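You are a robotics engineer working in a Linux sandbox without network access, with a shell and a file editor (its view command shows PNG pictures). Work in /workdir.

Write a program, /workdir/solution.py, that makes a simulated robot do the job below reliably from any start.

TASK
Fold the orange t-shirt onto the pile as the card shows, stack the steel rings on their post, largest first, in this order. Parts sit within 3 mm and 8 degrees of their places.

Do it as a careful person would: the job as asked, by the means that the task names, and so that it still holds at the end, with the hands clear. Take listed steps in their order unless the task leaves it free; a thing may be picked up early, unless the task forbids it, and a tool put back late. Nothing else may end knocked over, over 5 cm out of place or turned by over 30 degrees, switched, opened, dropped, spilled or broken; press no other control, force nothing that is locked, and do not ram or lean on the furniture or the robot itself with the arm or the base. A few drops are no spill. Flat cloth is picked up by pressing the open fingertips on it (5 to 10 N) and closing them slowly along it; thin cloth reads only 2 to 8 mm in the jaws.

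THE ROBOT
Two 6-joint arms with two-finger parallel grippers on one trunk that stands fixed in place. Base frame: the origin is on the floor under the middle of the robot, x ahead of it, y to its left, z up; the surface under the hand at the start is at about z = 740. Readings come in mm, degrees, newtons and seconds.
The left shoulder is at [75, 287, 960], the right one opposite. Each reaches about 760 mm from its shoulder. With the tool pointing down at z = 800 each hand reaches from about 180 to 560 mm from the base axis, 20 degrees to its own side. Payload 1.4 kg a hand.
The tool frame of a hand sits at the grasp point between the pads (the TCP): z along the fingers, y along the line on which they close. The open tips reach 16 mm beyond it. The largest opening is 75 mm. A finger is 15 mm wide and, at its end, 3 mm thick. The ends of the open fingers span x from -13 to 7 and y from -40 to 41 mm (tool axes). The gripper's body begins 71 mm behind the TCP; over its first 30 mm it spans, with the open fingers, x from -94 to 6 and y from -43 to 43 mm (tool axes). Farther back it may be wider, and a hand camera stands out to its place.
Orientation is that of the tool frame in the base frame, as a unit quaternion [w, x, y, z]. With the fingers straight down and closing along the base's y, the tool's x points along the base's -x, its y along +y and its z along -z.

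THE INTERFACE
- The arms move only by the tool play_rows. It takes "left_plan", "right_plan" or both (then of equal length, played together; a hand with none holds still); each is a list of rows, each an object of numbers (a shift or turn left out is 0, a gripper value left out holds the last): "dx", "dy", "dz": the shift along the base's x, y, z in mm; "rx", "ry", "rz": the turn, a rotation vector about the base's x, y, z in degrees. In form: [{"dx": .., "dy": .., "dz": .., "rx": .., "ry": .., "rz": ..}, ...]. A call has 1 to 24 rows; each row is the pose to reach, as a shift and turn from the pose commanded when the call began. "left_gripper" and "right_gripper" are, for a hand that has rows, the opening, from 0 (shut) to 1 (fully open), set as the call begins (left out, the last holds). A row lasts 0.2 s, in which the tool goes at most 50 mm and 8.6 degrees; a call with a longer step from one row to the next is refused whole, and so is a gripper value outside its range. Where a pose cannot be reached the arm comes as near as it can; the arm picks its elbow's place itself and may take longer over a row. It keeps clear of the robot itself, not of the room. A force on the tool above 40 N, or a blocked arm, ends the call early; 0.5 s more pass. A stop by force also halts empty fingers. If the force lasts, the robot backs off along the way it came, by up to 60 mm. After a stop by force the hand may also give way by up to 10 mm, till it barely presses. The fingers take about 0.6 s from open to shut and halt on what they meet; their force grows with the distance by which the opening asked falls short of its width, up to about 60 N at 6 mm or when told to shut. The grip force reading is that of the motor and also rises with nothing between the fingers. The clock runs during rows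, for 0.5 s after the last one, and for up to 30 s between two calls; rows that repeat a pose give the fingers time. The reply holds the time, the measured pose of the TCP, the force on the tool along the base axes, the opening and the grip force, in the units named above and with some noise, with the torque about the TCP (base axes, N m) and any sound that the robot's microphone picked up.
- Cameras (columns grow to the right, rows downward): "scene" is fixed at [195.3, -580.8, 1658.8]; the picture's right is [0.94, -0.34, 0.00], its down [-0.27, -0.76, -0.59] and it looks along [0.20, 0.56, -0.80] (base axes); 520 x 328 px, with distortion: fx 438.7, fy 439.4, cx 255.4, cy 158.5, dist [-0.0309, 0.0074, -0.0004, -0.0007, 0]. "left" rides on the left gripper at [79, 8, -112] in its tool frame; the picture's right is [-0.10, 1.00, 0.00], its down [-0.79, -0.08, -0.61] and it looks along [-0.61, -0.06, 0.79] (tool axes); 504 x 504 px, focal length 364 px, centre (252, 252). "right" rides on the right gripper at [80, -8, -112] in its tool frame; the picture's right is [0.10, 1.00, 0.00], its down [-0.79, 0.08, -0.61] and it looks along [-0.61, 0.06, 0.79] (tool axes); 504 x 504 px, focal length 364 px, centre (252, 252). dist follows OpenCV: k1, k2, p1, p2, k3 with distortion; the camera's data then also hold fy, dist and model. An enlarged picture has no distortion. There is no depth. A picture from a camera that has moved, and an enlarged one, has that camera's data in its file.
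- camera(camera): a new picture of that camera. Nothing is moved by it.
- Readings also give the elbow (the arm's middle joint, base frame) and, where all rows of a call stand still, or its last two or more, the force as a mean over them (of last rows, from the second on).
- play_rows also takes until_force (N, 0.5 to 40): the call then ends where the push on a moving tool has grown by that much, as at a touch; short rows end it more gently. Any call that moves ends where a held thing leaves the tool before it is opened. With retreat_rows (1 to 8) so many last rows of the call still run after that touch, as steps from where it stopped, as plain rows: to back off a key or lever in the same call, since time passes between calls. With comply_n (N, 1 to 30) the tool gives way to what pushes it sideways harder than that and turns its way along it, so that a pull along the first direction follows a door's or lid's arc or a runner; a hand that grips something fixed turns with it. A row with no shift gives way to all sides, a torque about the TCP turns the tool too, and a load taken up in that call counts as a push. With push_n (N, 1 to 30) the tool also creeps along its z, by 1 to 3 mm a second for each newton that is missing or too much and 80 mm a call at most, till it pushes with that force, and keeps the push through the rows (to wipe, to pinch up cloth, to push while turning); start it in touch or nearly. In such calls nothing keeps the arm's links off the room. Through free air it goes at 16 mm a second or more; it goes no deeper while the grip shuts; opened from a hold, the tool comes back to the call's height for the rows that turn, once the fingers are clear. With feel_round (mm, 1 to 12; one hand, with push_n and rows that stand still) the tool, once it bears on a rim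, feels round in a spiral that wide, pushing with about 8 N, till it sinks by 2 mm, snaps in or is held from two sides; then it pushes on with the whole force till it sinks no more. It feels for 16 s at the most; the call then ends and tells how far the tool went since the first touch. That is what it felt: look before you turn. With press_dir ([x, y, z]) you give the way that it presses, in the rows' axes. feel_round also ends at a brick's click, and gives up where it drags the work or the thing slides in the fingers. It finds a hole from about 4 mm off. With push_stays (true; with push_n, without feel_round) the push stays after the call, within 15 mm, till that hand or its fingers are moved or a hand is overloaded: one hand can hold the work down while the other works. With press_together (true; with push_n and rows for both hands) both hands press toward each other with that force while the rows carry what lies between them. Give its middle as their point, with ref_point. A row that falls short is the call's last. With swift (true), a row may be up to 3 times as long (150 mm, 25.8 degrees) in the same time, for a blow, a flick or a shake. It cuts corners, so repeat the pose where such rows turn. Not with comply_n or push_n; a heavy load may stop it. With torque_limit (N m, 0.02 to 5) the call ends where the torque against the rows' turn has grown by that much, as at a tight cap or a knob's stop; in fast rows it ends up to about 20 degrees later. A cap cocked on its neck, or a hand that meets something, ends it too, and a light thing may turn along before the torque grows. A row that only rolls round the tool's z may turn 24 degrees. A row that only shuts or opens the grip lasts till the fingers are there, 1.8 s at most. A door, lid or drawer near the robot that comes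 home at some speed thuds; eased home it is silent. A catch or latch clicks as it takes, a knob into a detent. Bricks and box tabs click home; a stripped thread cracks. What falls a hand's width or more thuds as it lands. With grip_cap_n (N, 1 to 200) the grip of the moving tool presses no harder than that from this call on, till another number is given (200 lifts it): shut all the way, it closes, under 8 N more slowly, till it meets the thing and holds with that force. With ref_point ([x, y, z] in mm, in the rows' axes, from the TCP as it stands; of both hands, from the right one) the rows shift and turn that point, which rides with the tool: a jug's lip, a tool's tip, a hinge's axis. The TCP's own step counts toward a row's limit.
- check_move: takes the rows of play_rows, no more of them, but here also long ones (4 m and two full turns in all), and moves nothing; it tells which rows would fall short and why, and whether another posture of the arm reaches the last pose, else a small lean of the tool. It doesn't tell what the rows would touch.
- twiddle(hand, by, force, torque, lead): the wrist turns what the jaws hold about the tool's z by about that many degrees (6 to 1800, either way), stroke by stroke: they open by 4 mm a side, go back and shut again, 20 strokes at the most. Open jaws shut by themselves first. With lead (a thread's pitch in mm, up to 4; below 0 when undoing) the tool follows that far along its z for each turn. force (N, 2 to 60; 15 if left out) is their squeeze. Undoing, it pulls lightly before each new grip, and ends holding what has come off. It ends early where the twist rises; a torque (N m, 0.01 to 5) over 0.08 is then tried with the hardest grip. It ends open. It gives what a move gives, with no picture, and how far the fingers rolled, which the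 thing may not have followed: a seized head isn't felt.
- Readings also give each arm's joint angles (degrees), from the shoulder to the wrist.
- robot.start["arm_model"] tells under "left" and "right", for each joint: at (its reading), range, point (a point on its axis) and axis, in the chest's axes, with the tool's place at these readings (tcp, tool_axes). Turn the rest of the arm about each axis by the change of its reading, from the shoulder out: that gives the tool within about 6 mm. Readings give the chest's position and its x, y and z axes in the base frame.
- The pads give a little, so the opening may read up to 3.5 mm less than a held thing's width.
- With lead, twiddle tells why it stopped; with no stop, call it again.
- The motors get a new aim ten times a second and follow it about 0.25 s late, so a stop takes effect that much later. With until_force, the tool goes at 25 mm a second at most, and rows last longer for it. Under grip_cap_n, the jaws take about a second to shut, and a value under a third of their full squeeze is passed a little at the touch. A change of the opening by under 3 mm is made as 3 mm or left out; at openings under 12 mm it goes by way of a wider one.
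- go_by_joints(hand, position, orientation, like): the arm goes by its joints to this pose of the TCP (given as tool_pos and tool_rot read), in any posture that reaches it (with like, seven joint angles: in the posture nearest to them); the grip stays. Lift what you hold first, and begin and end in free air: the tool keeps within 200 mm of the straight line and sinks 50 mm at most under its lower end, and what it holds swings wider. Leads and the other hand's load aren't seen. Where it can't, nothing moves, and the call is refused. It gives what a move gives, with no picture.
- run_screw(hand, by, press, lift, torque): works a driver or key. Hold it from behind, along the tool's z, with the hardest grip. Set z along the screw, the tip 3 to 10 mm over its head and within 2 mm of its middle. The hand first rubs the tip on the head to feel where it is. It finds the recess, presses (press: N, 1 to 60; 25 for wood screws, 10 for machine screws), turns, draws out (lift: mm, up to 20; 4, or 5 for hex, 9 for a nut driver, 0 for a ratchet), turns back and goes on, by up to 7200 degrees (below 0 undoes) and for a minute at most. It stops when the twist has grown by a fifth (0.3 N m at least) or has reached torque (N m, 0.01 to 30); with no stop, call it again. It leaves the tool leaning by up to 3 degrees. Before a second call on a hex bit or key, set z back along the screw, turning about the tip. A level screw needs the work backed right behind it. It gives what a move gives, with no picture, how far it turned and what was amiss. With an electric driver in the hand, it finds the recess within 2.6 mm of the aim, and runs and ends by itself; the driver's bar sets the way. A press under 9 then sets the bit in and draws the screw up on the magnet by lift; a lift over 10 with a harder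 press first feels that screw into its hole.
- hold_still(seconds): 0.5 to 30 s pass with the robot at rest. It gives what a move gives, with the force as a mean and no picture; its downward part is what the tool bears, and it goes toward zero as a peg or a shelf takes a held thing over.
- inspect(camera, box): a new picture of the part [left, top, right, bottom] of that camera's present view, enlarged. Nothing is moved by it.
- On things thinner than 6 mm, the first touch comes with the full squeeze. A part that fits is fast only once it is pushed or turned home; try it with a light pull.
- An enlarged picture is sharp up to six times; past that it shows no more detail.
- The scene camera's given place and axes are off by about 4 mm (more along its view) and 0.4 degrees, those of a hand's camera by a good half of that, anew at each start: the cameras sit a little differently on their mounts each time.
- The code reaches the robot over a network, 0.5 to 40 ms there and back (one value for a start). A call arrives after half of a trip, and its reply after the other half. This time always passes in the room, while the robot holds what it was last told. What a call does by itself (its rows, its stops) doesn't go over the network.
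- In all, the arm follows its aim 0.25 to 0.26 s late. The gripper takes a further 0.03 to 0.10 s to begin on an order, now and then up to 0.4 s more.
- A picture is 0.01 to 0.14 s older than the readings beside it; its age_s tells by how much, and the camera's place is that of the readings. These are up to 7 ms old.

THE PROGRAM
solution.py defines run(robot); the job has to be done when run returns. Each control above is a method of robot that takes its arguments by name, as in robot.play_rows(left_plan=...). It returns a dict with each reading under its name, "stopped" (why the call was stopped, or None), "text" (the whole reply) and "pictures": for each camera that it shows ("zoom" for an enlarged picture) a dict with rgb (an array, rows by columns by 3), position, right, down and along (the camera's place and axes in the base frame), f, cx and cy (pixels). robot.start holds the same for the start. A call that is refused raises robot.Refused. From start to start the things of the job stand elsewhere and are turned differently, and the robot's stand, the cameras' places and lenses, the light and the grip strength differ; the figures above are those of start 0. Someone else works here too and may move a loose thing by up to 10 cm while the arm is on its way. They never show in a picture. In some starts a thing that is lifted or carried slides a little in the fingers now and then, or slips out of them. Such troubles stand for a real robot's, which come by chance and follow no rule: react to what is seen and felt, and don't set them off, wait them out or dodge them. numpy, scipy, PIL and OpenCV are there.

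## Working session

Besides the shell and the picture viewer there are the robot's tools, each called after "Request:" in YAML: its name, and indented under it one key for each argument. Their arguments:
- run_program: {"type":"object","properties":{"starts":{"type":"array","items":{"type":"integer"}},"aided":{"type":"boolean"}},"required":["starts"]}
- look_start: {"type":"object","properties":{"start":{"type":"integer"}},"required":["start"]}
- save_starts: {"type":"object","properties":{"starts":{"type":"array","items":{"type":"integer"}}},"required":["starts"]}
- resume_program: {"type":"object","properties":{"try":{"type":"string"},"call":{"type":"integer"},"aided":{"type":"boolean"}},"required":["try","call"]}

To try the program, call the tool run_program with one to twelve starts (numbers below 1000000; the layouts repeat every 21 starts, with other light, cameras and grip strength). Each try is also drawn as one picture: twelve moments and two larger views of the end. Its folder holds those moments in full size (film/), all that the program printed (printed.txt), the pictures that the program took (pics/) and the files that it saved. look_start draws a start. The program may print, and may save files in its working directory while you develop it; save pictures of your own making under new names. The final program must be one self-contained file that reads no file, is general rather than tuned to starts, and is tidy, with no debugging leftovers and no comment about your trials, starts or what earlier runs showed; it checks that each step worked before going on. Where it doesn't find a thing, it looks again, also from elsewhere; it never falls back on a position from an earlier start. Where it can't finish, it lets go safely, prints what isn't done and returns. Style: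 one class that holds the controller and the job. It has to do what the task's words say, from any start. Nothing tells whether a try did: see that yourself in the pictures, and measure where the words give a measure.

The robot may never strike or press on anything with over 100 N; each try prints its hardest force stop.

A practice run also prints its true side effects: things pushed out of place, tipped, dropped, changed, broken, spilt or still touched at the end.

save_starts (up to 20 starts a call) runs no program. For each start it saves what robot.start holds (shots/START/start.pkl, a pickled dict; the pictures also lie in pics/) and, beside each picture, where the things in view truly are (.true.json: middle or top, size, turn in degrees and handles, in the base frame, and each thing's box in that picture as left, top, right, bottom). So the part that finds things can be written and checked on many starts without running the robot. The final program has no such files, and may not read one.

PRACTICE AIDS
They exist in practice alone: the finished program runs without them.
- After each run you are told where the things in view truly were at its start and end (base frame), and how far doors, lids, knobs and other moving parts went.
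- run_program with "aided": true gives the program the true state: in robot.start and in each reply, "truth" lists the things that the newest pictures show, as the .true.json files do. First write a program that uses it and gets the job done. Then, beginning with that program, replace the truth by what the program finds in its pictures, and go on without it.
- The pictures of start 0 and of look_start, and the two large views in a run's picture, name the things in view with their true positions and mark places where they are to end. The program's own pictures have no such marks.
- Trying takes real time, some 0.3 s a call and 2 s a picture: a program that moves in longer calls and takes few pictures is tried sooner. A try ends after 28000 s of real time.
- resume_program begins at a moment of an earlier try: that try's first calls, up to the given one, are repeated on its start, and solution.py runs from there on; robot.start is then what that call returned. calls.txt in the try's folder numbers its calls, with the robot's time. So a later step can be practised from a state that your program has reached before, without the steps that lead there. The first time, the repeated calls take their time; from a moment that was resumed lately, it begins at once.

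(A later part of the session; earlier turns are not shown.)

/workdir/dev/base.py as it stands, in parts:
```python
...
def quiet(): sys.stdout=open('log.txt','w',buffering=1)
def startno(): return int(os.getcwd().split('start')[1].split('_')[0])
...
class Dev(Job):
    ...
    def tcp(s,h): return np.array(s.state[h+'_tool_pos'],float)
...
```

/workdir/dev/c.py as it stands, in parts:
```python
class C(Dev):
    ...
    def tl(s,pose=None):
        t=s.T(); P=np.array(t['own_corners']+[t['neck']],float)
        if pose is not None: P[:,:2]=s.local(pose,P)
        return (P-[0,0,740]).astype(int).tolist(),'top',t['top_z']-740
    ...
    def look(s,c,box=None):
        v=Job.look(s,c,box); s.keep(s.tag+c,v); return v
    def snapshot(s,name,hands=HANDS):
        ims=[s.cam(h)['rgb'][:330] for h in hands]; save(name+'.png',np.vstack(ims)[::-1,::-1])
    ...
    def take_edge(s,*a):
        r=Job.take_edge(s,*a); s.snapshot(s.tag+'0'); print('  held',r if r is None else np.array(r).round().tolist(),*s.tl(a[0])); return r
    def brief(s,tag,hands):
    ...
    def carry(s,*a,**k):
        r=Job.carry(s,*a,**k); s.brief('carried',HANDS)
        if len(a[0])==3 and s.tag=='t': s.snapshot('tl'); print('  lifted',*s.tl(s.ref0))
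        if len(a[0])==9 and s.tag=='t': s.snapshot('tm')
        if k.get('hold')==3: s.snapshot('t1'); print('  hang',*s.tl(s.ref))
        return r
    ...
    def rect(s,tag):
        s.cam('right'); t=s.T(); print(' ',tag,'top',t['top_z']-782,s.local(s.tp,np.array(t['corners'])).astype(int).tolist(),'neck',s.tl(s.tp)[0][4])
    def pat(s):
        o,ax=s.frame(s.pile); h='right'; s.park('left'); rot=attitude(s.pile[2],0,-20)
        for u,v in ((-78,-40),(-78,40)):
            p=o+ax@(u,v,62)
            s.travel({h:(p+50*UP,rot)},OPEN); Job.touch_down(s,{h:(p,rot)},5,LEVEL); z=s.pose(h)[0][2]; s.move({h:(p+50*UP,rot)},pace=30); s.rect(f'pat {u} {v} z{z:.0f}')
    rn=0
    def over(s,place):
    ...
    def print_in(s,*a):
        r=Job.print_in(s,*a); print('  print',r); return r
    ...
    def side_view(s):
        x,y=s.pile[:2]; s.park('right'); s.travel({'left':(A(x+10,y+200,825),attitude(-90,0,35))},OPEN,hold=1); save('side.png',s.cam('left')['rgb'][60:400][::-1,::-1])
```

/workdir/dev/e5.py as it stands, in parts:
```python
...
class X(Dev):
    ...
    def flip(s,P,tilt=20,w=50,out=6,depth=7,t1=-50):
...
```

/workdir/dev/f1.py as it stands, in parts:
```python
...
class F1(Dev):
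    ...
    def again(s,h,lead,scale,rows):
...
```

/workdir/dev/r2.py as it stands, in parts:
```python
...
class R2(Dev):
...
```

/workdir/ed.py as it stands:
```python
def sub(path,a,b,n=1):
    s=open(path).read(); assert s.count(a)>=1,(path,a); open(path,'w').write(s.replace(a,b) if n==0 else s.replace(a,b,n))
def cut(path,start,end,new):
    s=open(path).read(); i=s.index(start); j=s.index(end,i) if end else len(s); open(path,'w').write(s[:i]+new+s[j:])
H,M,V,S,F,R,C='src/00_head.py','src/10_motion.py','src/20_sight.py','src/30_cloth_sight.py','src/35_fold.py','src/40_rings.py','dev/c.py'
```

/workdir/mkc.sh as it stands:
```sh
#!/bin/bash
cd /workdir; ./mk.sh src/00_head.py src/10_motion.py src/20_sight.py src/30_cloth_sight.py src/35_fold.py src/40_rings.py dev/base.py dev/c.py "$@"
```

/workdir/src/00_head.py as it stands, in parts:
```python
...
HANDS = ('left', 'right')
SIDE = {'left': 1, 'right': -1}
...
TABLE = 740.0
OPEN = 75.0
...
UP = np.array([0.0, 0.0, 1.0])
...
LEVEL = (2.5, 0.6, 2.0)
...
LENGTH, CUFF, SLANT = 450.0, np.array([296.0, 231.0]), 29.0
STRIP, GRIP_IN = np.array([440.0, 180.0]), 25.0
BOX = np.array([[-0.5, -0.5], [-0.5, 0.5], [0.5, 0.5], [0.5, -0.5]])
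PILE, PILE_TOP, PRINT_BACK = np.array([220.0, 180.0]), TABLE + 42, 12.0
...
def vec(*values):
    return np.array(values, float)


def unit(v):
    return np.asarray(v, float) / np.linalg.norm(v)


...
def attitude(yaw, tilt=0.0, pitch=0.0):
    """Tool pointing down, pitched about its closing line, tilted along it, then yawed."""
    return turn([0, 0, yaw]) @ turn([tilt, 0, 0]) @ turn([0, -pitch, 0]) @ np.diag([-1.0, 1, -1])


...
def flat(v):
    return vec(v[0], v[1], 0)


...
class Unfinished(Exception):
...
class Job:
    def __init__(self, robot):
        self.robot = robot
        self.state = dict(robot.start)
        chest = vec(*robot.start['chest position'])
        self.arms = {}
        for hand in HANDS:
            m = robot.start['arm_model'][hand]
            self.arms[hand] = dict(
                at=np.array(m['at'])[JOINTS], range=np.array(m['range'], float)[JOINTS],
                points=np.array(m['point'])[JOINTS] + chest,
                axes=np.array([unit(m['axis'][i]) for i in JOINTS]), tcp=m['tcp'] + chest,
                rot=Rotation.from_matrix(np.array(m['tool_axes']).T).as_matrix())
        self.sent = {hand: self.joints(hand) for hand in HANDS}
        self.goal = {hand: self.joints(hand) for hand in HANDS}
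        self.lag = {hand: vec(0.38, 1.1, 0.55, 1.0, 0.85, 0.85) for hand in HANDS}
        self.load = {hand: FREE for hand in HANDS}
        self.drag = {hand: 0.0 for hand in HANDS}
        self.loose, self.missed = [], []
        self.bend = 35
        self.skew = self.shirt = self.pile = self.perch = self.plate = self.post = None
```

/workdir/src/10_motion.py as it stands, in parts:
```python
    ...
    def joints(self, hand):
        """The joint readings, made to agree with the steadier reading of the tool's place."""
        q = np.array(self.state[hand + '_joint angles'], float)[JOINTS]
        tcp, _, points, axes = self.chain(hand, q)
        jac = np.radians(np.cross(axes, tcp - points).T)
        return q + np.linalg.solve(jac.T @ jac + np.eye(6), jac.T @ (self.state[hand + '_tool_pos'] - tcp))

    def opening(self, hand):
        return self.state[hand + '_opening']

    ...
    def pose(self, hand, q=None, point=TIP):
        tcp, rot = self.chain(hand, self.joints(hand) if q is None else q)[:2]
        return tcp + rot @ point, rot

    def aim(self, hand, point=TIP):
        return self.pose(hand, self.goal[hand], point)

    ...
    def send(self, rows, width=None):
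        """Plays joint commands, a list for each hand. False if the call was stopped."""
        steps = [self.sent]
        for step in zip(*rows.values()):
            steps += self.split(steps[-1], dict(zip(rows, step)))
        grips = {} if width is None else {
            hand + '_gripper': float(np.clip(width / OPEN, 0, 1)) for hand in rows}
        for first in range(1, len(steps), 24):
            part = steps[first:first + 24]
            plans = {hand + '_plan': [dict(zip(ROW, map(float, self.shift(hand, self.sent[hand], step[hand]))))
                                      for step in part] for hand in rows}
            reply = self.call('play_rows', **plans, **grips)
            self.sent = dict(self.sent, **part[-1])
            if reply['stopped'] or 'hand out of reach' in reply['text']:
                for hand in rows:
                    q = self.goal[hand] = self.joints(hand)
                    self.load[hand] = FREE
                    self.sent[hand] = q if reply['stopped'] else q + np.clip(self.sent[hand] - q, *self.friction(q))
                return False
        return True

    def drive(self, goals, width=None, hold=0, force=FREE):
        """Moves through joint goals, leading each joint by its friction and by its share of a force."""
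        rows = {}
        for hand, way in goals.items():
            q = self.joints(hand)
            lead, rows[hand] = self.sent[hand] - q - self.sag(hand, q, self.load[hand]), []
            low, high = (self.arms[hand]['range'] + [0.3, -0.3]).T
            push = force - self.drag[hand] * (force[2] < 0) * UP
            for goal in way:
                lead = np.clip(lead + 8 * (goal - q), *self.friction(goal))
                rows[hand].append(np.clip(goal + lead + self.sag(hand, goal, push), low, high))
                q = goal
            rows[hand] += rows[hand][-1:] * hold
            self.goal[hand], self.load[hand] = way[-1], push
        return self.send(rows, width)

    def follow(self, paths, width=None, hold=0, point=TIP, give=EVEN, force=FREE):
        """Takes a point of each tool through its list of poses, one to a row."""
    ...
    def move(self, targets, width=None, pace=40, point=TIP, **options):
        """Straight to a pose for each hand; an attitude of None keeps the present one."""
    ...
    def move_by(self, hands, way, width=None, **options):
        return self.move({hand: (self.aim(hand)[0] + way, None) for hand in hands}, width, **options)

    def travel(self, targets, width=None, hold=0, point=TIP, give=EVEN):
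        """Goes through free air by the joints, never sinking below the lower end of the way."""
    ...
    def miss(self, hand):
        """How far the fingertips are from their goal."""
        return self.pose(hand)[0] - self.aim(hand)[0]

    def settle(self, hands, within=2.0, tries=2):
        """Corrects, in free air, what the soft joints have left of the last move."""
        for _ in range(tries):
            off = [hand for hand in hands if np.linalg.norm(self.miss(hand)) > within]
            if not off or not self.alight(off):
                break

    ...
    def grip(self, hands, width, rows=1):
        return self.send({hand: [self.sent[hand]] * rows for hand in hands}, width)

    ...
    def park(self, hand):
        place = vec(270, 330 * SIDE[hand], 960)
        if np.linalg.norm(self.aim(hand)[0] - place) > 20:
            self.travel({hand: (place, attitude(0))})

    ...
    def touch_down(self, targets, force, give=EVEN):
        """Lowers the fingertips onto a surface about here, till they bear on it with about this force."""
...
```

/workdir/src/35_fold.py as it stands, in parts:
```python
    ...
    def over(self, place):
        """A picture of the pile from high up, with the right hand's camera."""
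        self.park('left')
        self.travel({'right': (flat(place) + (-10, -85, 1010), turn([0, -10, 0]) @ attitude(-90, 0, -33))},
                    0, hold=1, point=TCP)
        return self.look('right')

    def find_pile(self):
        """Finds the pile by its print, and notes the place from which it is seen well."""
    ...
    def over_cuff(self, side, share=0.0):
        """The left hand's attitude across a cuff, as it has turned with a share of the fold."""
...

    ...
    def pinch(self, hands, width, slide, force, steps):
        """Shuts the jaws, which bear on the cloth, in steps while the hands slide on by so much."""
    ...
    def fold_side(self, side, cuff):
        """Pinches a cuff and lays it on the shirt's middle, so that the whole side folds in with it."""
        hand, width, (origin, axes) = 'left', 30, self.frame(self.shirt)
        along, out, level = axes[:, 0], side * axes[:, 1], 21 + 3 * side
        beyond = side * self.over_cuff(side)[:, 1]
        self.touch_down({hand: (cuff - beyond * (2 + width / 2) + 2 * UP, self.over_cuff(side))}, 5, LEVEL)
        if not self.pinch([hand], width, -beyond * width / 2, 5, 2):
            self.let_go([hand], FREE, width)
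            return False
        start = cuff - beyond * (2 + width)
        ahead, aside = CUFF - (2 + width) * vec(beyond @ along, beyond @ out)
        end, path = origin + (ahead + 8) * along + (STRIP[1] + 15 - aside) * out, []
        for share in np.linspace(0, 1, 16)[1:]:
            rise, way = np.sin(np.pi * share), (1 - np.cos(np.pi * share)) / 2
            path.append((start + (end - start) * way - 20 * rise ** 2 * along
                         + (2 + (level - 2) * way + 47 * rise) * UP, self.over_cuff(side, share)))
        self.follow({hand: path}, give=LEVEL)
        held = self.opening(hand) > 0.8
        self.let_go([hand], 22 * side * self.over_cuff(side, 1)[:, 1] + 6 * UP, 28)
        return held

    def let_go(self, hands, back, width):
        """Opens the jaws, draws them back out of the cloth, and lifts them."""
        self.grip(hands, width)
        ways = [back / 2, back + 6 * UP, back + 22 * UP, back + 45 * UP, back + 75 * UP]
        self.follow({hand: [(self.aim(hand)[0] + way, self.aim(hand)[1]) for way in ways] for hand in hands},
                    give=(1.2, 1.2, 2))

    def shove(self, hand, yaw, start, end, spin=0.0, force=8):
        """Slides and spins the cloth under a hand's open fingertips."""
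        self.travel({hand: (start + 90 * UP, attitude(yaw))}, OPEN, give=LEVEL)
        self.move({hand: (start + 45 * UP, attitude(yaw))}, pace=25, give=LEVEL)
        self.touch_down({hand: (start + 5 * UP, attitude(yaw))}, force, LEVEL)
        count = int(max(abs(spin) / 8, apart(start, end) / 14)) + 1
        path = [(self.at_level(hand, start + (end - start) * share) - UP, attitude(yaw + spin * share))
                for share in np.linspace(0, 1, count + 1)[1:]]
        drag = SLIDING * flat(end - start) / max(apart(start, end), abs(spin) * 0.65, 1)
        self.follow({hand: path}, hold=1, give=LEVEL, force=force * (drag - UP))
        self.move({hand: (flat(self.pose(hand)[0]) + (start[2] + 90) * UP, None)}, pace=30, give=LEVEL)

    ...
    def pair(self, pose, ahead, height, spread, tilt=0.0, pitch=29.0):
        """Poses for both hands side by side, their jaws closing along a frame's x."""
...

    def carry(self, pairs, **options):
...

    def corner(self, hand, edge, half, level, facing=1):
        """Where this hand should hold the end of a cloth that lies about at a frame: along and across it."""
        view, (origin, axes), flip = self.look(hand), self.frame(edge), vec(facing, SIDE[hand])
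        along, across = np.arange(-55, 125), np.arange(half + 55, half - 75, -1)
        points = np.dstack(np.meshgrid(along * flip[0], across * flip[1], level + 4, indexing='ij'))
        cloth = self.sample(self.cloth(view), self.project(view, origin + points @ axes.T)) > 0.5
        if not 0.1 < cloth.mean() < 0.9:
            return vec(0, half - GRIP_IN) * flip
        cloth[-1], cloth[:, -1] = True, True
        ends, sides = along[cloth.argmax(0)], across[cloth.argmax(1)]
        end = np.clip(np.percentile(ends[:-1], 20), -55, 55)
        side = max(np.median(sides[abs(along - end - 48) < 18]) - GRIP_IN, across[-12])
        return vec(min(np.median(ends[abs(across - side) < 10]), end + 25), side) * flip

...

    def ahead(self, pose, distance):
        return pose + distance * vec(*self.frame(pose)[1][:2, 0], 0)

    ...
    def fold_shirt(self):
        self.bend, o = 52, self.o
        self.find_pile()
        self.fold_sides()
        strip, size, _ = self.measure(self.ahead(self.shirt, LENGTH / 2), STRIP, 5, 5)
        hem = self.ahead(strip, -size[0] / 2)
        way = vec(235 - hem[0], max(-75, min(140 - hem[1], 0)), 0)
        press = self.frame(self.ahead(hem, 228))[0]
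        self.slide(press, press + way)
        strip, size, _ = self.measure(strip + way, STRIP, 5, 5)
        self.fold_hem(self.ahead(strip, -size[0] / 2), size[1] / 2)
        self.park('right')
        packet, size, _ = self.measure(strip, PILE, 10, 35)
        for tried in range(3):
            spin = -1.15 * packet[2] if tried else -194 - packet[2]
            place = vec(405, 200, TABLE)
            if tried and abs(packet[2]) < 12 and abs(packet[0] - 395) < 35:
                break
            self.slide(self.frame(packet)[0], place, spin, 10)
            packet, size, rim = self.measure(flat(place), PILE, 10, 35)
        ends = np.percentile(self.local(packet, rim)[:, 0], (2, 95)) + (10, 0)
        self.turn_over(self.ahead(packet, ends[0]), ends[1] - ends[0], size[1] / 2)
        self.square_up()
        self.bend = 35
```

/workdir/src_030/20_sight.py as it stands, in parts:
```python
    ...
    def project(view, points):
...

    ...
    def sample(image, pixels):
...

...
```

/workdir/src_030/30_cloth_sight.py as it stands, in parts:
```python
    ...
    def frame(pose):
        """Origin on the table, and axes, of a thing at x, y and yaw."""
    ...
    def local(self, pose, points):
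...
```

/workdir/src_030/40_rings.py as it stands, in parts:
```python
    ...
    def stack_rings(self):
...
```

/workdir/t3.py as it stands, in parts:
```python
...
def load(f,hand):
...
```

```bash
cd /workdir && cp -r src src_031 && cat > e1.py <<'E'
from ed import *
sub(H,"STRIP, GRIP_IN = np.array([440.0, 180.0]), 25.0","STRIP = np.array([440.0, 180.0])")
sub(H,"""        self.loose, self.missed = [], []
""","""        self.loose, self.missed, self.adrift = [], [], set()
""")
sub(M,"""                    self.load[hand] = FREE
""","""                    self.load[hand] = FREE
                    self.adrift.add(hand)
""")
sub(M,"""        return self.send(rows, width)

    def follow""","""        done = self.send(rows, width)
        for hand in self.adrift & set(goals) if done and hold and not force.any() else ():
            self.adrift.remove(hand)
            if np.linalg.norm(self.miss(hand)) > 4:
                self.sent[hand] = self.sent[hand] - self.goal[hand] + self.joints(hand)
        return done

    def follow""")
sub(M,'''        """Moves through joint goals, leading each joint by its friction and by its share of a force."""''',
'''        """Moves through joint goals, leading each joint by its friction and by its share of a force.

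        After a stop the robot's own aim is not known; it is told from where the hand next comes to rest."""''')
sub(F,"""        self.let_go([hand], 22 * side * self.over_cuff(side, 1)[:, 1] + 6 * UP, 28)
""","""        self.let_go([hand], self.o['sweep'] * side * unit(flat(self.over_cuff(side, 1)[:, 1])) + self.o['cuffup'] * UP, 24)
""")
cut(F,"    def let_go","    def shove",'''    def let_go(self, hands, sweep, width):
        """Opens the jaws, smooths down what they held with a sweep of the fingertips, and lifts them."""
        self.grip(hands, width)
        ways = [sweep * share for share in np.linspace(0, 1, int(np.linalg.norm(sweep) / 14) + 2)[1:]]
        ways += [sweep + height * UP for height in (6, 22, 45, 75)]
        self.follow({hand: [(self.aim(hand)[0] + way, self.aim(hand)[1]) for way in ways] for hand in hands},
                    give=(1.2, 1.2, 2))

''')
cut(F,"    def corner","    def ahead",'''    def corner(self, hand, edge, half, inset, level, facing=1):
        """Where this hand should hold the end of a cloth that lies about at a frame: along and across it."""
        view, (origin, axes), flip = self.look(hand), self.frame(edge), vec(facing, SIDE[hand])
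        along, across = np.arange(-55, 125), np.arange(half + 55, half - 80, -1)
        points = np.dstack(np.meshgrid(along * flip[0], across * flip[1], level + 4, indexing='ij'))
        cloth = self.sample(self.cloth(view), self.project(view, origin + points @ axes.T)) > 0.5
        if not 0.1 < cloth.mean() < 0.9:
            return vec(0, half - inset) * flip
        cloth[-1], cloth[:, -1] = True, True
        ends, sides = along[cloth.argmax(0)], across[cloth.argmax(1)]
        end = np.clip(np.percentile(ends[:-1], 20), -55, 55)
        side = max(np.median(sides[abs(along - end - 48) < 18]) - inset, across[-12])
        return vec(min(np.median(ends[abs(across - side) < 10]), end + 25), side) * flip

    def take_edge(self, edge, half, inset, width, outside, hands=HANDS):
        """Takes an end of the cloth near its corners; the outer finger of each hand gathers it.

        Gives for each hand where it holds the cloth, along and across, and at what level it has met the table."""
        spots, held = {hand: vec(0, SIDE[hand] * (half - inset), 4) for hand in HANDS}, {}

        def poses(height):
            ends, sides, levels = np.transpose(list(spots.values()))
            both = self.pair(edge, ends + width / 2 - outside, levels + height + 1, sides, -3)
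            return {hand: both[hand] for hand in hands}

        for hand, target in poses(91).items():
            self.travel({hand: target}, width, give=LEVEL)
        for _ in range(3):
            self.move(poses(34), width, pace=20, hold=1, give=LEVEL)
            self.settle(hands, 4, 1)
            for hand in hands:
                spots[hand][:2] = self.corner(hand, edge, half, inset, spots[hand][2])
            for last in (False, True):
                done, astray = self.touch_down(poses(0), 4, LEVEL), 0
                for hand in hands if done else ():
                    tip = self.pose(hand)[0]
                    spots[hand][2] = np.clip(tip[2] - TABLE - 3, -6, 16)
                    if not last:
                        spots[hand][1] = self.corner(hand, edge, half, inset, spots[hand][2])[1]
                        astray = max(astray, abs(spots[hand][1] - self.local(edge, tip)[1]))
                if last or done and astray < 8:
                    break
                self.move(poses(36), pace=12, hold=1, give=LEVEL)
            slide = self.frame(edge)[1] @ vec(0.28, 0, -0.01) * width
            for hand in self.pinch(hands, width, slide, 4, int(width / 16)):
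                held[hand] = vec(*self.local(edge, self.pose(hand)[0]), spots[hand][2])
            hands, width = [hand for hand in hands if hand not in held], min(width + 6, OPEN)
            if not hands:
                return held
            self.grip(hands, width)
            self.move_by(hands, 30 * UP, pace=15, hold=1, give=LEVEL)
        raise Unfinished('the shirt could not be pinched')

    def fold_hem(self, hem, half):
        """Lifts the hem, which draws the collar within reach, and lays it on the shoulders."""
        held, lift, start = self.take_edge(hem, half, 25, 38, 2), 280, 46
        ends, sides, levels = np.transpose([held[hand] for hand in HANDS])
        spread = sides + (2, -2)
        self.carry([self.pair(hem, ends + (start - ends) * share, levels + 3 + lift * share, spread, -25 * share)
                    for share in np.linspace(0, 1, 11)[1:]])
        shoulders, leaf = LENGTH - 196, 154
        end = shoulders - self.o['short'] + vec(4, -4)
        spine = end - leaf
        path = [self.pair(hem, start + (spine - start) * share, levels + lift + (leaf - lift) * share, spread, -25)
                for share in (0.25, 0.5, 0.75, 1)]
        path += [self.pair(hem, spine + leaf * np.sin(angle), levels + 22 + (leaf - 22) * np.cos(angle) ** 1.5,
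                           spread, -25) for angle in np.linspace(0, 0.9, 8)[1:]]
        self.carry(path + [self.pair(hem, end - 30, levels + 62, spread, -25)], hold=1)
        ends, sides = np.transpose([self.corner(hand, self.ahead(hem, shoulders), half, 25, level, -1)
                                    for hand, level in zip(HANDS, levels)])
        spread = sides.mean() + vec(0.5, -0.5) * np.clip(np.ptp(sides), np.ptp(spread) - 2, np.ptp(spread) + 6)
        ends = end + ends.mean() + np.clip(ends - ends.mean(), -4, 4)
        self.carry([self.pair(hem, ends - back, levels + height, spread, -25)
                    for back, height in ((20, 54), (10, 44), (3, 35), (0, 29))])
        self.let_go(HANDS, 8 * UP - 10 * self.frame(hem)[1][:, 0], 34)

    def pitches(self):
        """How far the hands lean apart over the pile: the farther right it lies, the more the left one does."""
        return vec(*(np.interp(self.pile[1], (-230, -130), span) for span in ((42, 30), (19, 29))))

    def over_pile(self, ahead, height, spread, tilt=0.0):
        """Poses for both hands at a height over the pile."""
        return self.pair(self.pile, ahead, PILE_TOP - TABLE + height, spread, tilt, self.pitches())

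    def sight_pile(self):
        """Finds the pile from close by, with the hands posed as they will be when they lay the shirt on it."""
        for _ in range(2):
            for hand, target in self.over_pile(-PRINT_BACK, 85, vec(56, -56)).items():
                self.travel({hand: target}, OPEN, give=LEVEL)
            self.move(self.over_pile(-PRINT_BACK, 36, vec(56, -56)), pace=20, hold=1, give=LEVEL)
            seen = [self.print_in(dict(self.look(hand), on_hand=False), PILE_TOP) for hand in HANDS]
            self.move_by(HANDS, 70 * UP, give=LEVEL)
            if all(pose is not None for pose in seen):
                yaw = (seen[0][2] + seen[1][2] + self.pile[2]) / 3.6
                self.pile = self.ahead(vec(*(seen[0] + seen[1])[:2] / 2, yaw), PRINT_BACK)
                return self.park('left')
            self.find_pile()

    def left_behind(self, hand, edge):
        """Whether cloth still lies on the table where this hand has lifted an end of it."""
        view, (origin, axes) = self.look(hand), self.frame(edge)
        under = np.dstack(np.meshgrid(np.arange(-26, -3, 2), SIDE[hand] * np.arange(-16, 18, 2), 5))
        points = origin + (under + (*self.local(edge, self.pose(hand)[0]), 0)) @ axes.T
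        return self.sample(self.cloth(view), self.project(view, points)).mean() > 0.25

    def take_collar(self, collar, half, bite):
        """Lifts the shoulders with the hem pinched to them. A hand that has the hem alone lays it back and bites again."""
        held, hands = {}, HANDS
        for _ in range(3):
            held.update(self.take_edge(collar, half, 35, bite, 6, hands))
            ends, sides, levels = np.transpose([held[hand] for hand in HANDS])
            self.carry([self.pair(collar, ends + 9 * k, levels + 6 + 22 * k, sides + (2, -2), -3) for k in (1, 2, 3)],
                       hold=1)
            hands = [hand for hand in HANDS if self.left_behind(hand, collar) or self.opening(hand) < 1]
            if not hands:
                return ends + 27, sides + (2, -2)
            back = vec(*[hand in hands for hand in HANDS]) * 16
            self.carry([self.pair(collar, ends + back + 4 * k, levels + 14 + 18 * k, sides, -3) for k in (2, 1, 0)])
            self.let_go(hands, FREE, 30)
        raise Unfinished('the folded shirt could not be picked up')

    def turn_over(self, collar, length, half):
        """Hangs the packet from its shoulders and lays it on the pile, fold first, which brings its front up."""
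        o = self.o
        bite, low = o['bite'], o['low']
        ends, spread = self.take_collar(collar, half, bite)
        taken = bite - 6
        hang, start = length - taken, taken + 45
        self.carry([self.pair(collar, ends + (start - ends) * share, 76 + hang * share, spread, -3 - 17 * share)
                    for share in np.linspace(0, 1, 10)[1:]])
        spread, near, end = spread - spread.mean(), o['near'], length / 2 - taken - 2
        here, there = self.ahead(collar, start), self.ahead(self.pile, near)
        self.carry([self.pair(here + (there - here) * share, 0, hang + 76, spread, -20 + 10 * share,
                              29 + (self.pitches() - 29) * share)
                    for share in (1 - np.cos(np.linspace(0, np.pi, 19)[1:])) / 2], hold=3)
        path = [self.over_pile(near, hang + 34 - 11 * k, spread, -10 + 2.5 * k) for k in (1, 2, 3, 4)]
        path += [self.over_pile(end + (near - end) * rest ** 1.6, low + (hang - 10 - low) * rest ** 1.15, spread,
                                o['lean'] * (1 - rest)) for rest in np.linspace(1, 0, 19)[1:]]
        self.carry(path)
        self.let_go(HANDS, (taken + o['open'] / 2) * self.frame(self.pile)[1][:, 0] + o['up'] * UP, o['open'])

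''')
cut(F,"        ends = np.percentile(self.local(packet, rim)",None,'''        ends = np.percentile(self.local(packet, rim)[:, 0], (2, 95)) + (6, 0)
        self.sight_pile()
        self.turn_over(self.ahead(packet, ends[0]), ends[1] - ends[0], size[1] / 2)
        self.bend = 35
''')
sub(C,"""        r=Job.take_edge(s,*a); s.snapshot(s.tag+'0'); print('  held',r if r is None else np.array(r).round().tolist(),*s.tl(a[0])); return r""",
"""        r=Job.take_edge(s,*a); s.snapshot(s.tag+'0'); print('  held',r,*s.tl(a[0])); return r
    def left_behind(s,*a):
        r=Job.left_behind(s,*a); print('  behind',a[0],r); return r
    def sight_pile(s):
        Job.sight_pile(s); print('pile2',s.pile,'true',s.tp,'err',s.local(s.tp,s.pile),round(s.pile[2]-s.tp[2],1))""")
sub(C,"if len(a[0])==3 and s.tag=='t': s.snapshot('tl');","if len(a[0])==3 and k.get('hold') and s.tag=='t': s.nl=getattr(s,'nl','')+'l'; s.snapshot('t'+s.nl);")
sub(C,"        if len(a[0])==9 and s.tag=='t': s.snapshot('tm')\n","")
cut(C,"    def pat(s):","    rn=0",'''    def pat(s):
        o,ax=s.frame(s.pile); h='right'; s.park('left'); rot=attitude(s.pile[2]-90*0,0,0)
        for u,v in s.o['pats']:
            p=o+ax@(u,v,66)
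            s.travel({h:(p+45*UP,rot)},OPEN,give=LEVEL); Job.touch_down(s,{h:(p,rot)},5,LEVEL); z=s.pose(h)[0][2]; s.move({h:(p+45*UP,rot)},pace=30,give=LEVEL); s.rect(f'pat {u} {v} z{z:.0f}')
''')
E
python3 e1.py && cat > dev/c3.py <<'E'

import traceback
def run(robot):
    quiet(); b=C(robot); k=startno()//21%12
    b.o=dict(short=(50,60)[k%2],bite=(60,70)[k//2%2],lean=(28,10,28)[k%3],low=(26,26,40)[k%3],up=(0,0,-10)[k%3],open=(30,50)[k//6],near=(-112,-122)[k//3%2],
             sweep=(45,60,32)[k//4],cuffup=(0,6)[(k+k//2)%2],pats=((60,0),(-10,0),(-75,0))); print(b.o)
    try:
        try: b.fold_shirt(); b.bend=52; b.over(b.perch); b.pat(); b.over(b.perch); b.side_view()
        except Unfinished as e: print('UNFINISHED',e)
    except Exception: print(traceback.format_exc())
E
./mkc.sh dev/c3.py && cat fk.py | head -50; sed -n 1,200p fake.py | head -120
```

```text
import cv2
def pic(s,c):
    if c=='scene':
        p=dict(st['pictures']['scene']); return p
    j=s.j; tcp,rot=s.p[c]; sg=S.SIDE[c]
    ax=rot@np.array([[-.1*sg,1,0],[-.79,-.08*sg,-.61],[-.61,-.06*sg,.79]]).T; eye=tcp+rot@[79,8*sg,-112]
    im=np.full((504,504,3),190,np.uint8); v=dict(eye=eye,axes=ax,f=364,centre=np.array([251.5,251.5]))
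    t=[t for t in st['truth'] if t['name']=='orange t-shirt'][0]; C=np.array(t['own_corners']); o=(C[0]+C[1])/2; yaw=S.heading(t['neck']-o)
    s.nb=getattr(s,'nb',0)+(c=='left' and tcp[2]>1000)
    out=S.SHIRT if s.nb<3 else S.BOX*[440,185]+[220,0] if s.nb<5 else S.BOX*[225,185]+[170,-70]
    uv=np.dstack(np.meshgrid(np.arange(504.),np.arange(504.))); G=j.ground(v,uv,743); P=j.local([o[0],o[1],yaw],G)
    m=cv2.fillPoly(np.zeros((1000,1000),np.uint8),[np.int32(out+300)],1); m=cv2.remap(m,np.float32(P[...,0]+300),np.float32(P[...,1]+300),0)
    im[m>0]=(230,120,50)
    G=j.ground(v,uv,782); P=j.local([290,-150,3],G)
    if c=='right':
        im[(abs(P[...,0])<110)&(abs(P[...,1])<90)]=(230,120,50); Q=P+[12,0]; im[(np.hypot(Q[...,0],Q[...,1])<36)&(Q[...,0]*Q[...,1]>0)]=(250,220,60)
    return dict(rgb=im,position=eye,right=ax[:,0],down=ax[:,1],along=ax[:,2],f=364,cx=252,cy=252)
R.camera=lambda s,camera: dict(s.st,stopped=None,pictures={camera:pic(s,camera)})
R.inspect=lambda s,camera,box: dict(s.st,stopped=None,pictures={'zoom':pic(s,camera)})
pr=R.play_rows
def play(s,**a):
    r=pr(s,**a)
    for h in S.HANDS:
        if h+'_gripper' in a: s.st[h+'_opening']=r[h+'_opening']=max(3,75*a[h+'_gripper'])
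    return dict(r,text='')
R.play_rows=play
# kinematic stand-in, to catch coding errors before a real try
import pickle,json,glob,sys,os,importlib.util,numpy as np
n=int(sys.argv[1]); spec=importlib.util.spec_from_file_location('sol','/workdir/solution.py'); S=importlib.util.module_from_spec(spec); spec.loader.exec_module(S)
st=pickle.load(open(f'/workdir/shots/{n%21}/start.pkl','rb'))
th={}
for f in glob.glob(f'/workdir/shots/{n%21}/**/*.true.json',recursive=True):
    for t in json.load(open(f))['things']: th[(t['name'],t['centre'][2])]=t
st['truth']=list(th.values())
class R:
    start=st
    class Refused(Exception): pass
    def __init__(s): s.j=S.Job(s); s.st=dict(st); s.p={h:s.j.chain(h,s.j.joints(h))[:2] for h in S.HANDS}; s.q={h:s.j.joints(h) for h in S.HANDS}
    def play_rows(s,**a):
        for h in S.HANDS:
            if h+'_plan' in a:
                p0,R0=s.p[h]; assert 1<=len(a[h+'_plan'])<=24
                for r in a[h+'_plan']:
                    p=p0+[r['dx'],r['dy'],r['dz']]; Rr=S.turn([r['rx'],r['ry'],r['rz']])@R0
                    assert np.linalg.norm(p-s.p[h][0])<50 and np.linalg.norm(S.turn_of(Rr@s.p[h][1].T))<8.6
                    s.p[h]=(p,Rr); s.q[h]=s.j.solve(h,p,Rr,s.q[h],np.zeros(3),(5,5,5))
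                tip,rr=s.j.pose(h,s.q[h]); fl=743+abs(rr[2,1])*s.st[h+'_opening']/2
                if tip[2]<fl: p=p+[0,0,fl-tip[2]]; s.q[h]=s.j.solve(h,p,Rr,s.q[h],np.zeros(3),(5,5,5))
                s.st[h+'_joint angles']=np.insert(s.q[h],2,0).tolist(); s.st[h+'_tool_pos']=p.tolist(); s.st['clock']=round(s.st['clock']+.5+.2*len(a[h+'_plan']),1)
        return dict(s.st,stopped=None)
    def camera(s,camera): return dict(s.st,stopped=None)
d=f'/tmp/f_start{n}'; os.makedirs(d,exist_ok=True); os.chdir(d)
if hasattr(S,'FAKE'): S.FAKE()
if len(sys.argv)>2: exec(open(sys.argv[2]).read())
S.run(R())
```

```bash
cd /workdir && python3 - <<'E'
from ed import *
sub('fk.py',"if c=='right':","if c=='right' or tcp[1]<-20:")
open('fk.py','a').write('''
lb=S.Job.left_behind; cnt=[0]
def lbf(s,*a):
    lb(s,*a); cnt[0]+=1; return cnt[0]==1
S.Job.left_behind=lbf
''')
E
for n in 0 19; do timeout 500 python3 fake.py $n /workdir/fk.py & done; wait; tail -48 /tmp/f_start0/log.txt | cut -c1-230; tail -5 /tmp/f_start19/log.txt | cut -c1-200
```

```text
  shoved ('left', np.float64(82.23551118513288), array([353.1, 226.6, 740. ]), array([405., 200., 740.]), np.float64(-194.66451800676063), 10)
  [105] up t=178.4 rt=17 | [395.2 184.7 841.6] e[ 3.8 -1.3 11.6] z[0. 0.] Fz0.5 o75.0
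o5 [[185, 127, 2], [182, 460, 2], [527, 550, 3], [533, 45, 3], [618, 298, 2]] top 8.0
  box [353.1 225.    0.6] [222.  182.6] ends [-111.9  112.2] L [92, 92, 92, 0, 0] R [92, 92, 92, 92, 92]
  [113] down [6.0, 6.0] t=196.1 rt=18 | [333.9 219.2 745.9] e[-19.2  -5.8   5.1] z[-0.1 -0.1] Fz0.5 o75.0
  shoved ('left', np.float64(-84.88363342893223), array([353.1, 225. , 740. ]), array([405., 200., 740.]), np.float64(-0.7250080767811976), 10)
  [115] up t=199.3 rt=19 | [418.5 181.5 843.3] e[ 3.8 -1.6 13.3] z[0. 0.] Fz0.5 o75.0
o6 [[185, 127, 2], [182, 460, 2], [527, 550, 3], [533, 45, 3], [618, 298, 2]] top 8.0
  box [353.1 225.    0.6] [222.  182.6] ends [-111.9  112.2] L [92, 92, 92, 0, 0] R [92, 92, 92, 92, 92]
  [123] down [6.0, 6.0] t=215.2 rt=20 | [333.9 219.2 745.9] e[-19.2  -5.8   5.1] z[-0.1 -0.1] Fz0.5 o75.0
  shoved ('left', np.float64(-84.88363894114126), array([353.1, 225. , 740. ]), array([405., 200., 740.]), np.float64(-0.7250308792491409), 10)
  [125] up t=218.4 rt=20 | [418.5 181.5 843.3] e[ 3.8 -1.6 13.3] z[0. 0.] Fz0.5 o75.0
o7 [[185, 127, 2], [182, 460, 2], [527, 550, 3], [533, 45, 3], [618, 298, 2]] top 8.0
  box [353.1 225.    0.6] [222.  182.6] ends [-111.9  112.2] L [92, 92, 92, 0, 0] R [92, 92, 92, 92, 92]
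  print [ 277.8 -148.3    2.8]
  print [ 277.8 -152.8    2.7]
pile2 [ 289.8 -150.     2.5] true [ 288. -175.    3.] err [ 3.1 24.9] -0.5
CHECK turn 137
  turn (array([247.3, 223.8,   0.6]), np.float64(217.34387347295325), np.float64(91.31233959500099))
  corner [-4.  62.3]  corner [ -4.  -63.3]  [146] down [6.0, 6.0] t=265.0 rt=23 | [258.2 293.1 743.7] e[-8.4  6.7  3.5] z[ 0.  -0.5] Fz0.5 o60.0 | [249.9 116.7 743.7] e[-18.  -44.1   2.2] z[-0.   0.3] Fz0.2 o60.0
  corner [-5.  61.3]  corner [ -5.  -65.3]  [151] down [6.0, 6.0] t=273.2 rt=24 | [256.5 289.7 743.3] e[-10.1   4.3   1.9] z[ 0.  -0.5] Fz0.5 o60.0 | [248.6 114.8 744. ] e[-19.4 -44.    2.1] z[-0.   0.3] Fz0.2 o60.0
  [156] shut t=277.8 rt=24 | [295.4 295.4 743.9] e[12.   9.8  1.3] z[ 0.1 -0.4] Fz0.5 o3 | [278.6 119.8 743.1] e[ -6.1 -39.2   1.3] z[0.  0.4] Fz0.2 o3
  held {'left': array([48.9, 71. ,  0.3]), 'right': array([  30.2, -104.4,    1. ])} [[-63, -96, 2], [-62, 236, 2], [283, 323, 3], [283, -181, 3], [371, 70, 2]] top 8.0
  [159] carried t=280.8 rt=24 | [326.8 294.4 820.2] e[ 4.4 -3.3  7.9] z[ 0.1 -0.5] Fz0.5 o3 | [309.5 122.4 829.7] e[ 3.8  4.4 16.7] z[0.  0.5] Fz0.2 o3
  lifted [[-63, -96, 2], [-62, 236, 2], [283, 323, 3], [283, -181, 3], [371, 70, 2]] top 8.0
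  behind left True
  behind right False
  [164] carried t=283.4 rt=25 | [306.4 298.7 747.6] e[-5.   3.1 -6.7] z[ 0.  -0.5] Fz0.5 o3 | [275.2 115.2 743.1] e[ -3.4  -4.6 -12. ] z[0.  0.5] Fz0.2 o3
  [164] laid t=283.4 rt=25 | [306.4 298.7 747.6] e[-5.   3.1 -6.7] z[ 0.  -0.5] Fz0.5 o3
  corner [-4.  62.3]  [173] down [6.0, 6.0] t=292.8 rt=26 | [258.2 293.1 743.7] e[-8.4  6.7  3.5] z[ 0.  -0.5] Fz0.5 o60.0
  corner [-5.  61.3]  [179] shut t=295.1 rt=26 | [294.1 293.6 743.8] e[10.7  7.   0.9] z[ 0.1 -0.4] Fz0.5 o3
  held {'left': array([47.6, 69.2,  0.7])} [[-63, -96, 2], [-62, 236, 2], [283, 323, 3], [283, -181, 3], [371, 70, 2]] top 8.0
  [182] carried t=297.7 rt=26 | [325.4 292.5 820.6] e[ 4.4 -3.4  7.9] z[ 0.1 -0.5] Fz0.5 o3 | [309.5 122.4 829.7] e[ 3.8  4.4 16.7] z[0.  0.5] Fz0.2 o3
  lifted [[-63, -96, 2], [-62, 236, 2], [283, 323, 3], [283, -181, 3], [371, 70, 2]] top 8.0
  behind left False
  behind right False
  [187] carried t=302.3 rt=27 | [346.  295.2 986.7] e[ 0.5 -0.9  7.4] z[ 0.3 -0.5] Fz0.5 o3 | [347.1 117.8 995. ] e[-0.3 -0.8 15.6] z[0.3 0.5] Fz0.2 o3
  [188] carried t=311.7 rt=28 | [175.9 -74.5 982. ] e[ 1.9 -8.3  2.6] z[ 0.2 -0.5] Fz0.5 o3 | [ 180.5 -241.8  985. ] e[-1.2  1.8  5.7] z[0.1 0.5] Fz0.2 o3
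  hang [[-87, 306, 2], [-72, 639, 2], [276, 711, 3], [256, 206, 3], [354, 455, 2]] top 8.0
  [191] carried t=321.5 rt=28 | [338.2 -57.7 803.8] e[-0.4  1.3 -4.2] z[-0.4 -0.6] Fz0.5 o3 | [ 346.2 -235.6  806.5] e[-0.1  0.9 -1.5] z[-0.4  0.5] Fz0.2 o3
  [191] laid t=321.5 rt=28 | [338.2 -57.7 803.8] e[-0.4  1.3 -4.2] z[-0.4 -0.6] Fz0.5 o3 | [ 346.2 -235.6  806.5] e[-0.1  0.9 -1.5] z[-0.4  0.5] Fz0.2 o3
  laid [[-87, 306, 2], [-72, 639, 2], [276, 711, 3], [256, 206, 3], [354, 455, 2]] top 8.0
  freed [[-87, 306, 2], [-72, 639, 2], [276, 711, 3], [256, 206, 3], [354, 455, 2]] top 8.0
RESULT rect [[-72, 639], [-87, 306], [256, 206], [276, 711]] own [[-87, 306, 2], [-72, 639, 2], [276, 711, 3], [256, 206, 3], [354, 455, 2]] top 8.0 pile [ 288. -175.    3.]
  pat 60 0 z743 top -34.0 [[-72, 639], [-87, 306], [256, 206], [276, 711]] neck [354, 455, 2]
  pat -10 0 z743 top -34.0 [[-72, 639], [-87, 306], [256, 206], [276, 711]] neck [354, 455, 2]
  pat -75 0 z743 top -34.0 [[-72, 639], [-87, 306], [256, 206], [276, 711]] neck [354, 455, 2]
RESULT rect [[-72, 639], [-87, 306], [256, 206], [276, 711]] own [[-87, 306, 2], [-72, 639, 2], [276, 711, 3], [256, 206, 3], [354, 455, 2]] top 8.0 pile [ 288. -175.    3.]
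RESULT rect [[-62, 629], [-83, 297], [256, 190], [288, 693]] own [[-83, 297, 2], [-62, 629, 2], [288, 693, 3], [256, 190, 3], [360, 436, 2]] top 8.0 pile [ 305. -255.    6.]
  pat 60 0 z743 top -34.0 [[-62, 629], [-83, 297], [256, 190], [288, 693]] neck [360, 436, 2]
  pat -10 0 z743 top -34.0 [[-62, 629], [-83, 297], [256, 190], [288, 693]] neck [360, 436, 2]
  pat -75 0 z743 top -34.0 [[-62, 629], [-83, 297], [256, 190], [288, 693]] neck [360, 436, 2]
RESULT rect [[-62, 629], [-83, 297], [256, 190], [288, 693]] own [[-83, 297, 2], [-62, 629, 2], [288, 693, 3], [256, 190, 3], [360, 436, 2]] top 8.0 pile [ 305. -255.    6.]
```

```bash
cd /workdir && cat > dev/c3.py <<'E'

import traceback
def run(robot):
    quiet(); b=C(robot); k=startno()//21%12
    b.o=dict(short=(50,60)[k%2],bite=(60,70)[k//2%2],lean=(28,10,28)[k%3],low=(26,26,40)[k%3],up=(0,0,-10)[k%3],open=(30,50)[k//6],near=(-112,-122)[k//3%2],
             sweep=(45,60,32)[k//4],cuffup=(0,6)[(k+k//2)%2],pats=((60,0),(-10,0),(-75,0))); print(b.o)
    try:
        try: b.fold_shirt(); b.bend=52; b.over(b.perch); b.pat(); b.over(b.perch); b.side_view()
        except Unfinished as e: print('UNFINISHED',e); b.let_go(HANDS,FREE,60)
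        b.__class__=R2; b.bend=35; print('RINGS',b.n,b.state['clock'])
        try: b.stack_rings(); print('RINGS DONE',b.state['clock'])
        except Unfinished as e: print('UNFINISHED',e)
    except Exception: print(traceback.format_exc())
E
./mkc.sh dev/r2.py dev/c3.py; python3 -c "
print([2016+21*k+l for k,l in enumerate((3,6,9,10,13,15,16,17,19,4,8,2))])"
```

```text
[2019, 2043, 2067, 2089, 2113, 2136, 2158, 2180, 2203, 2209, 2234, 2249]
```

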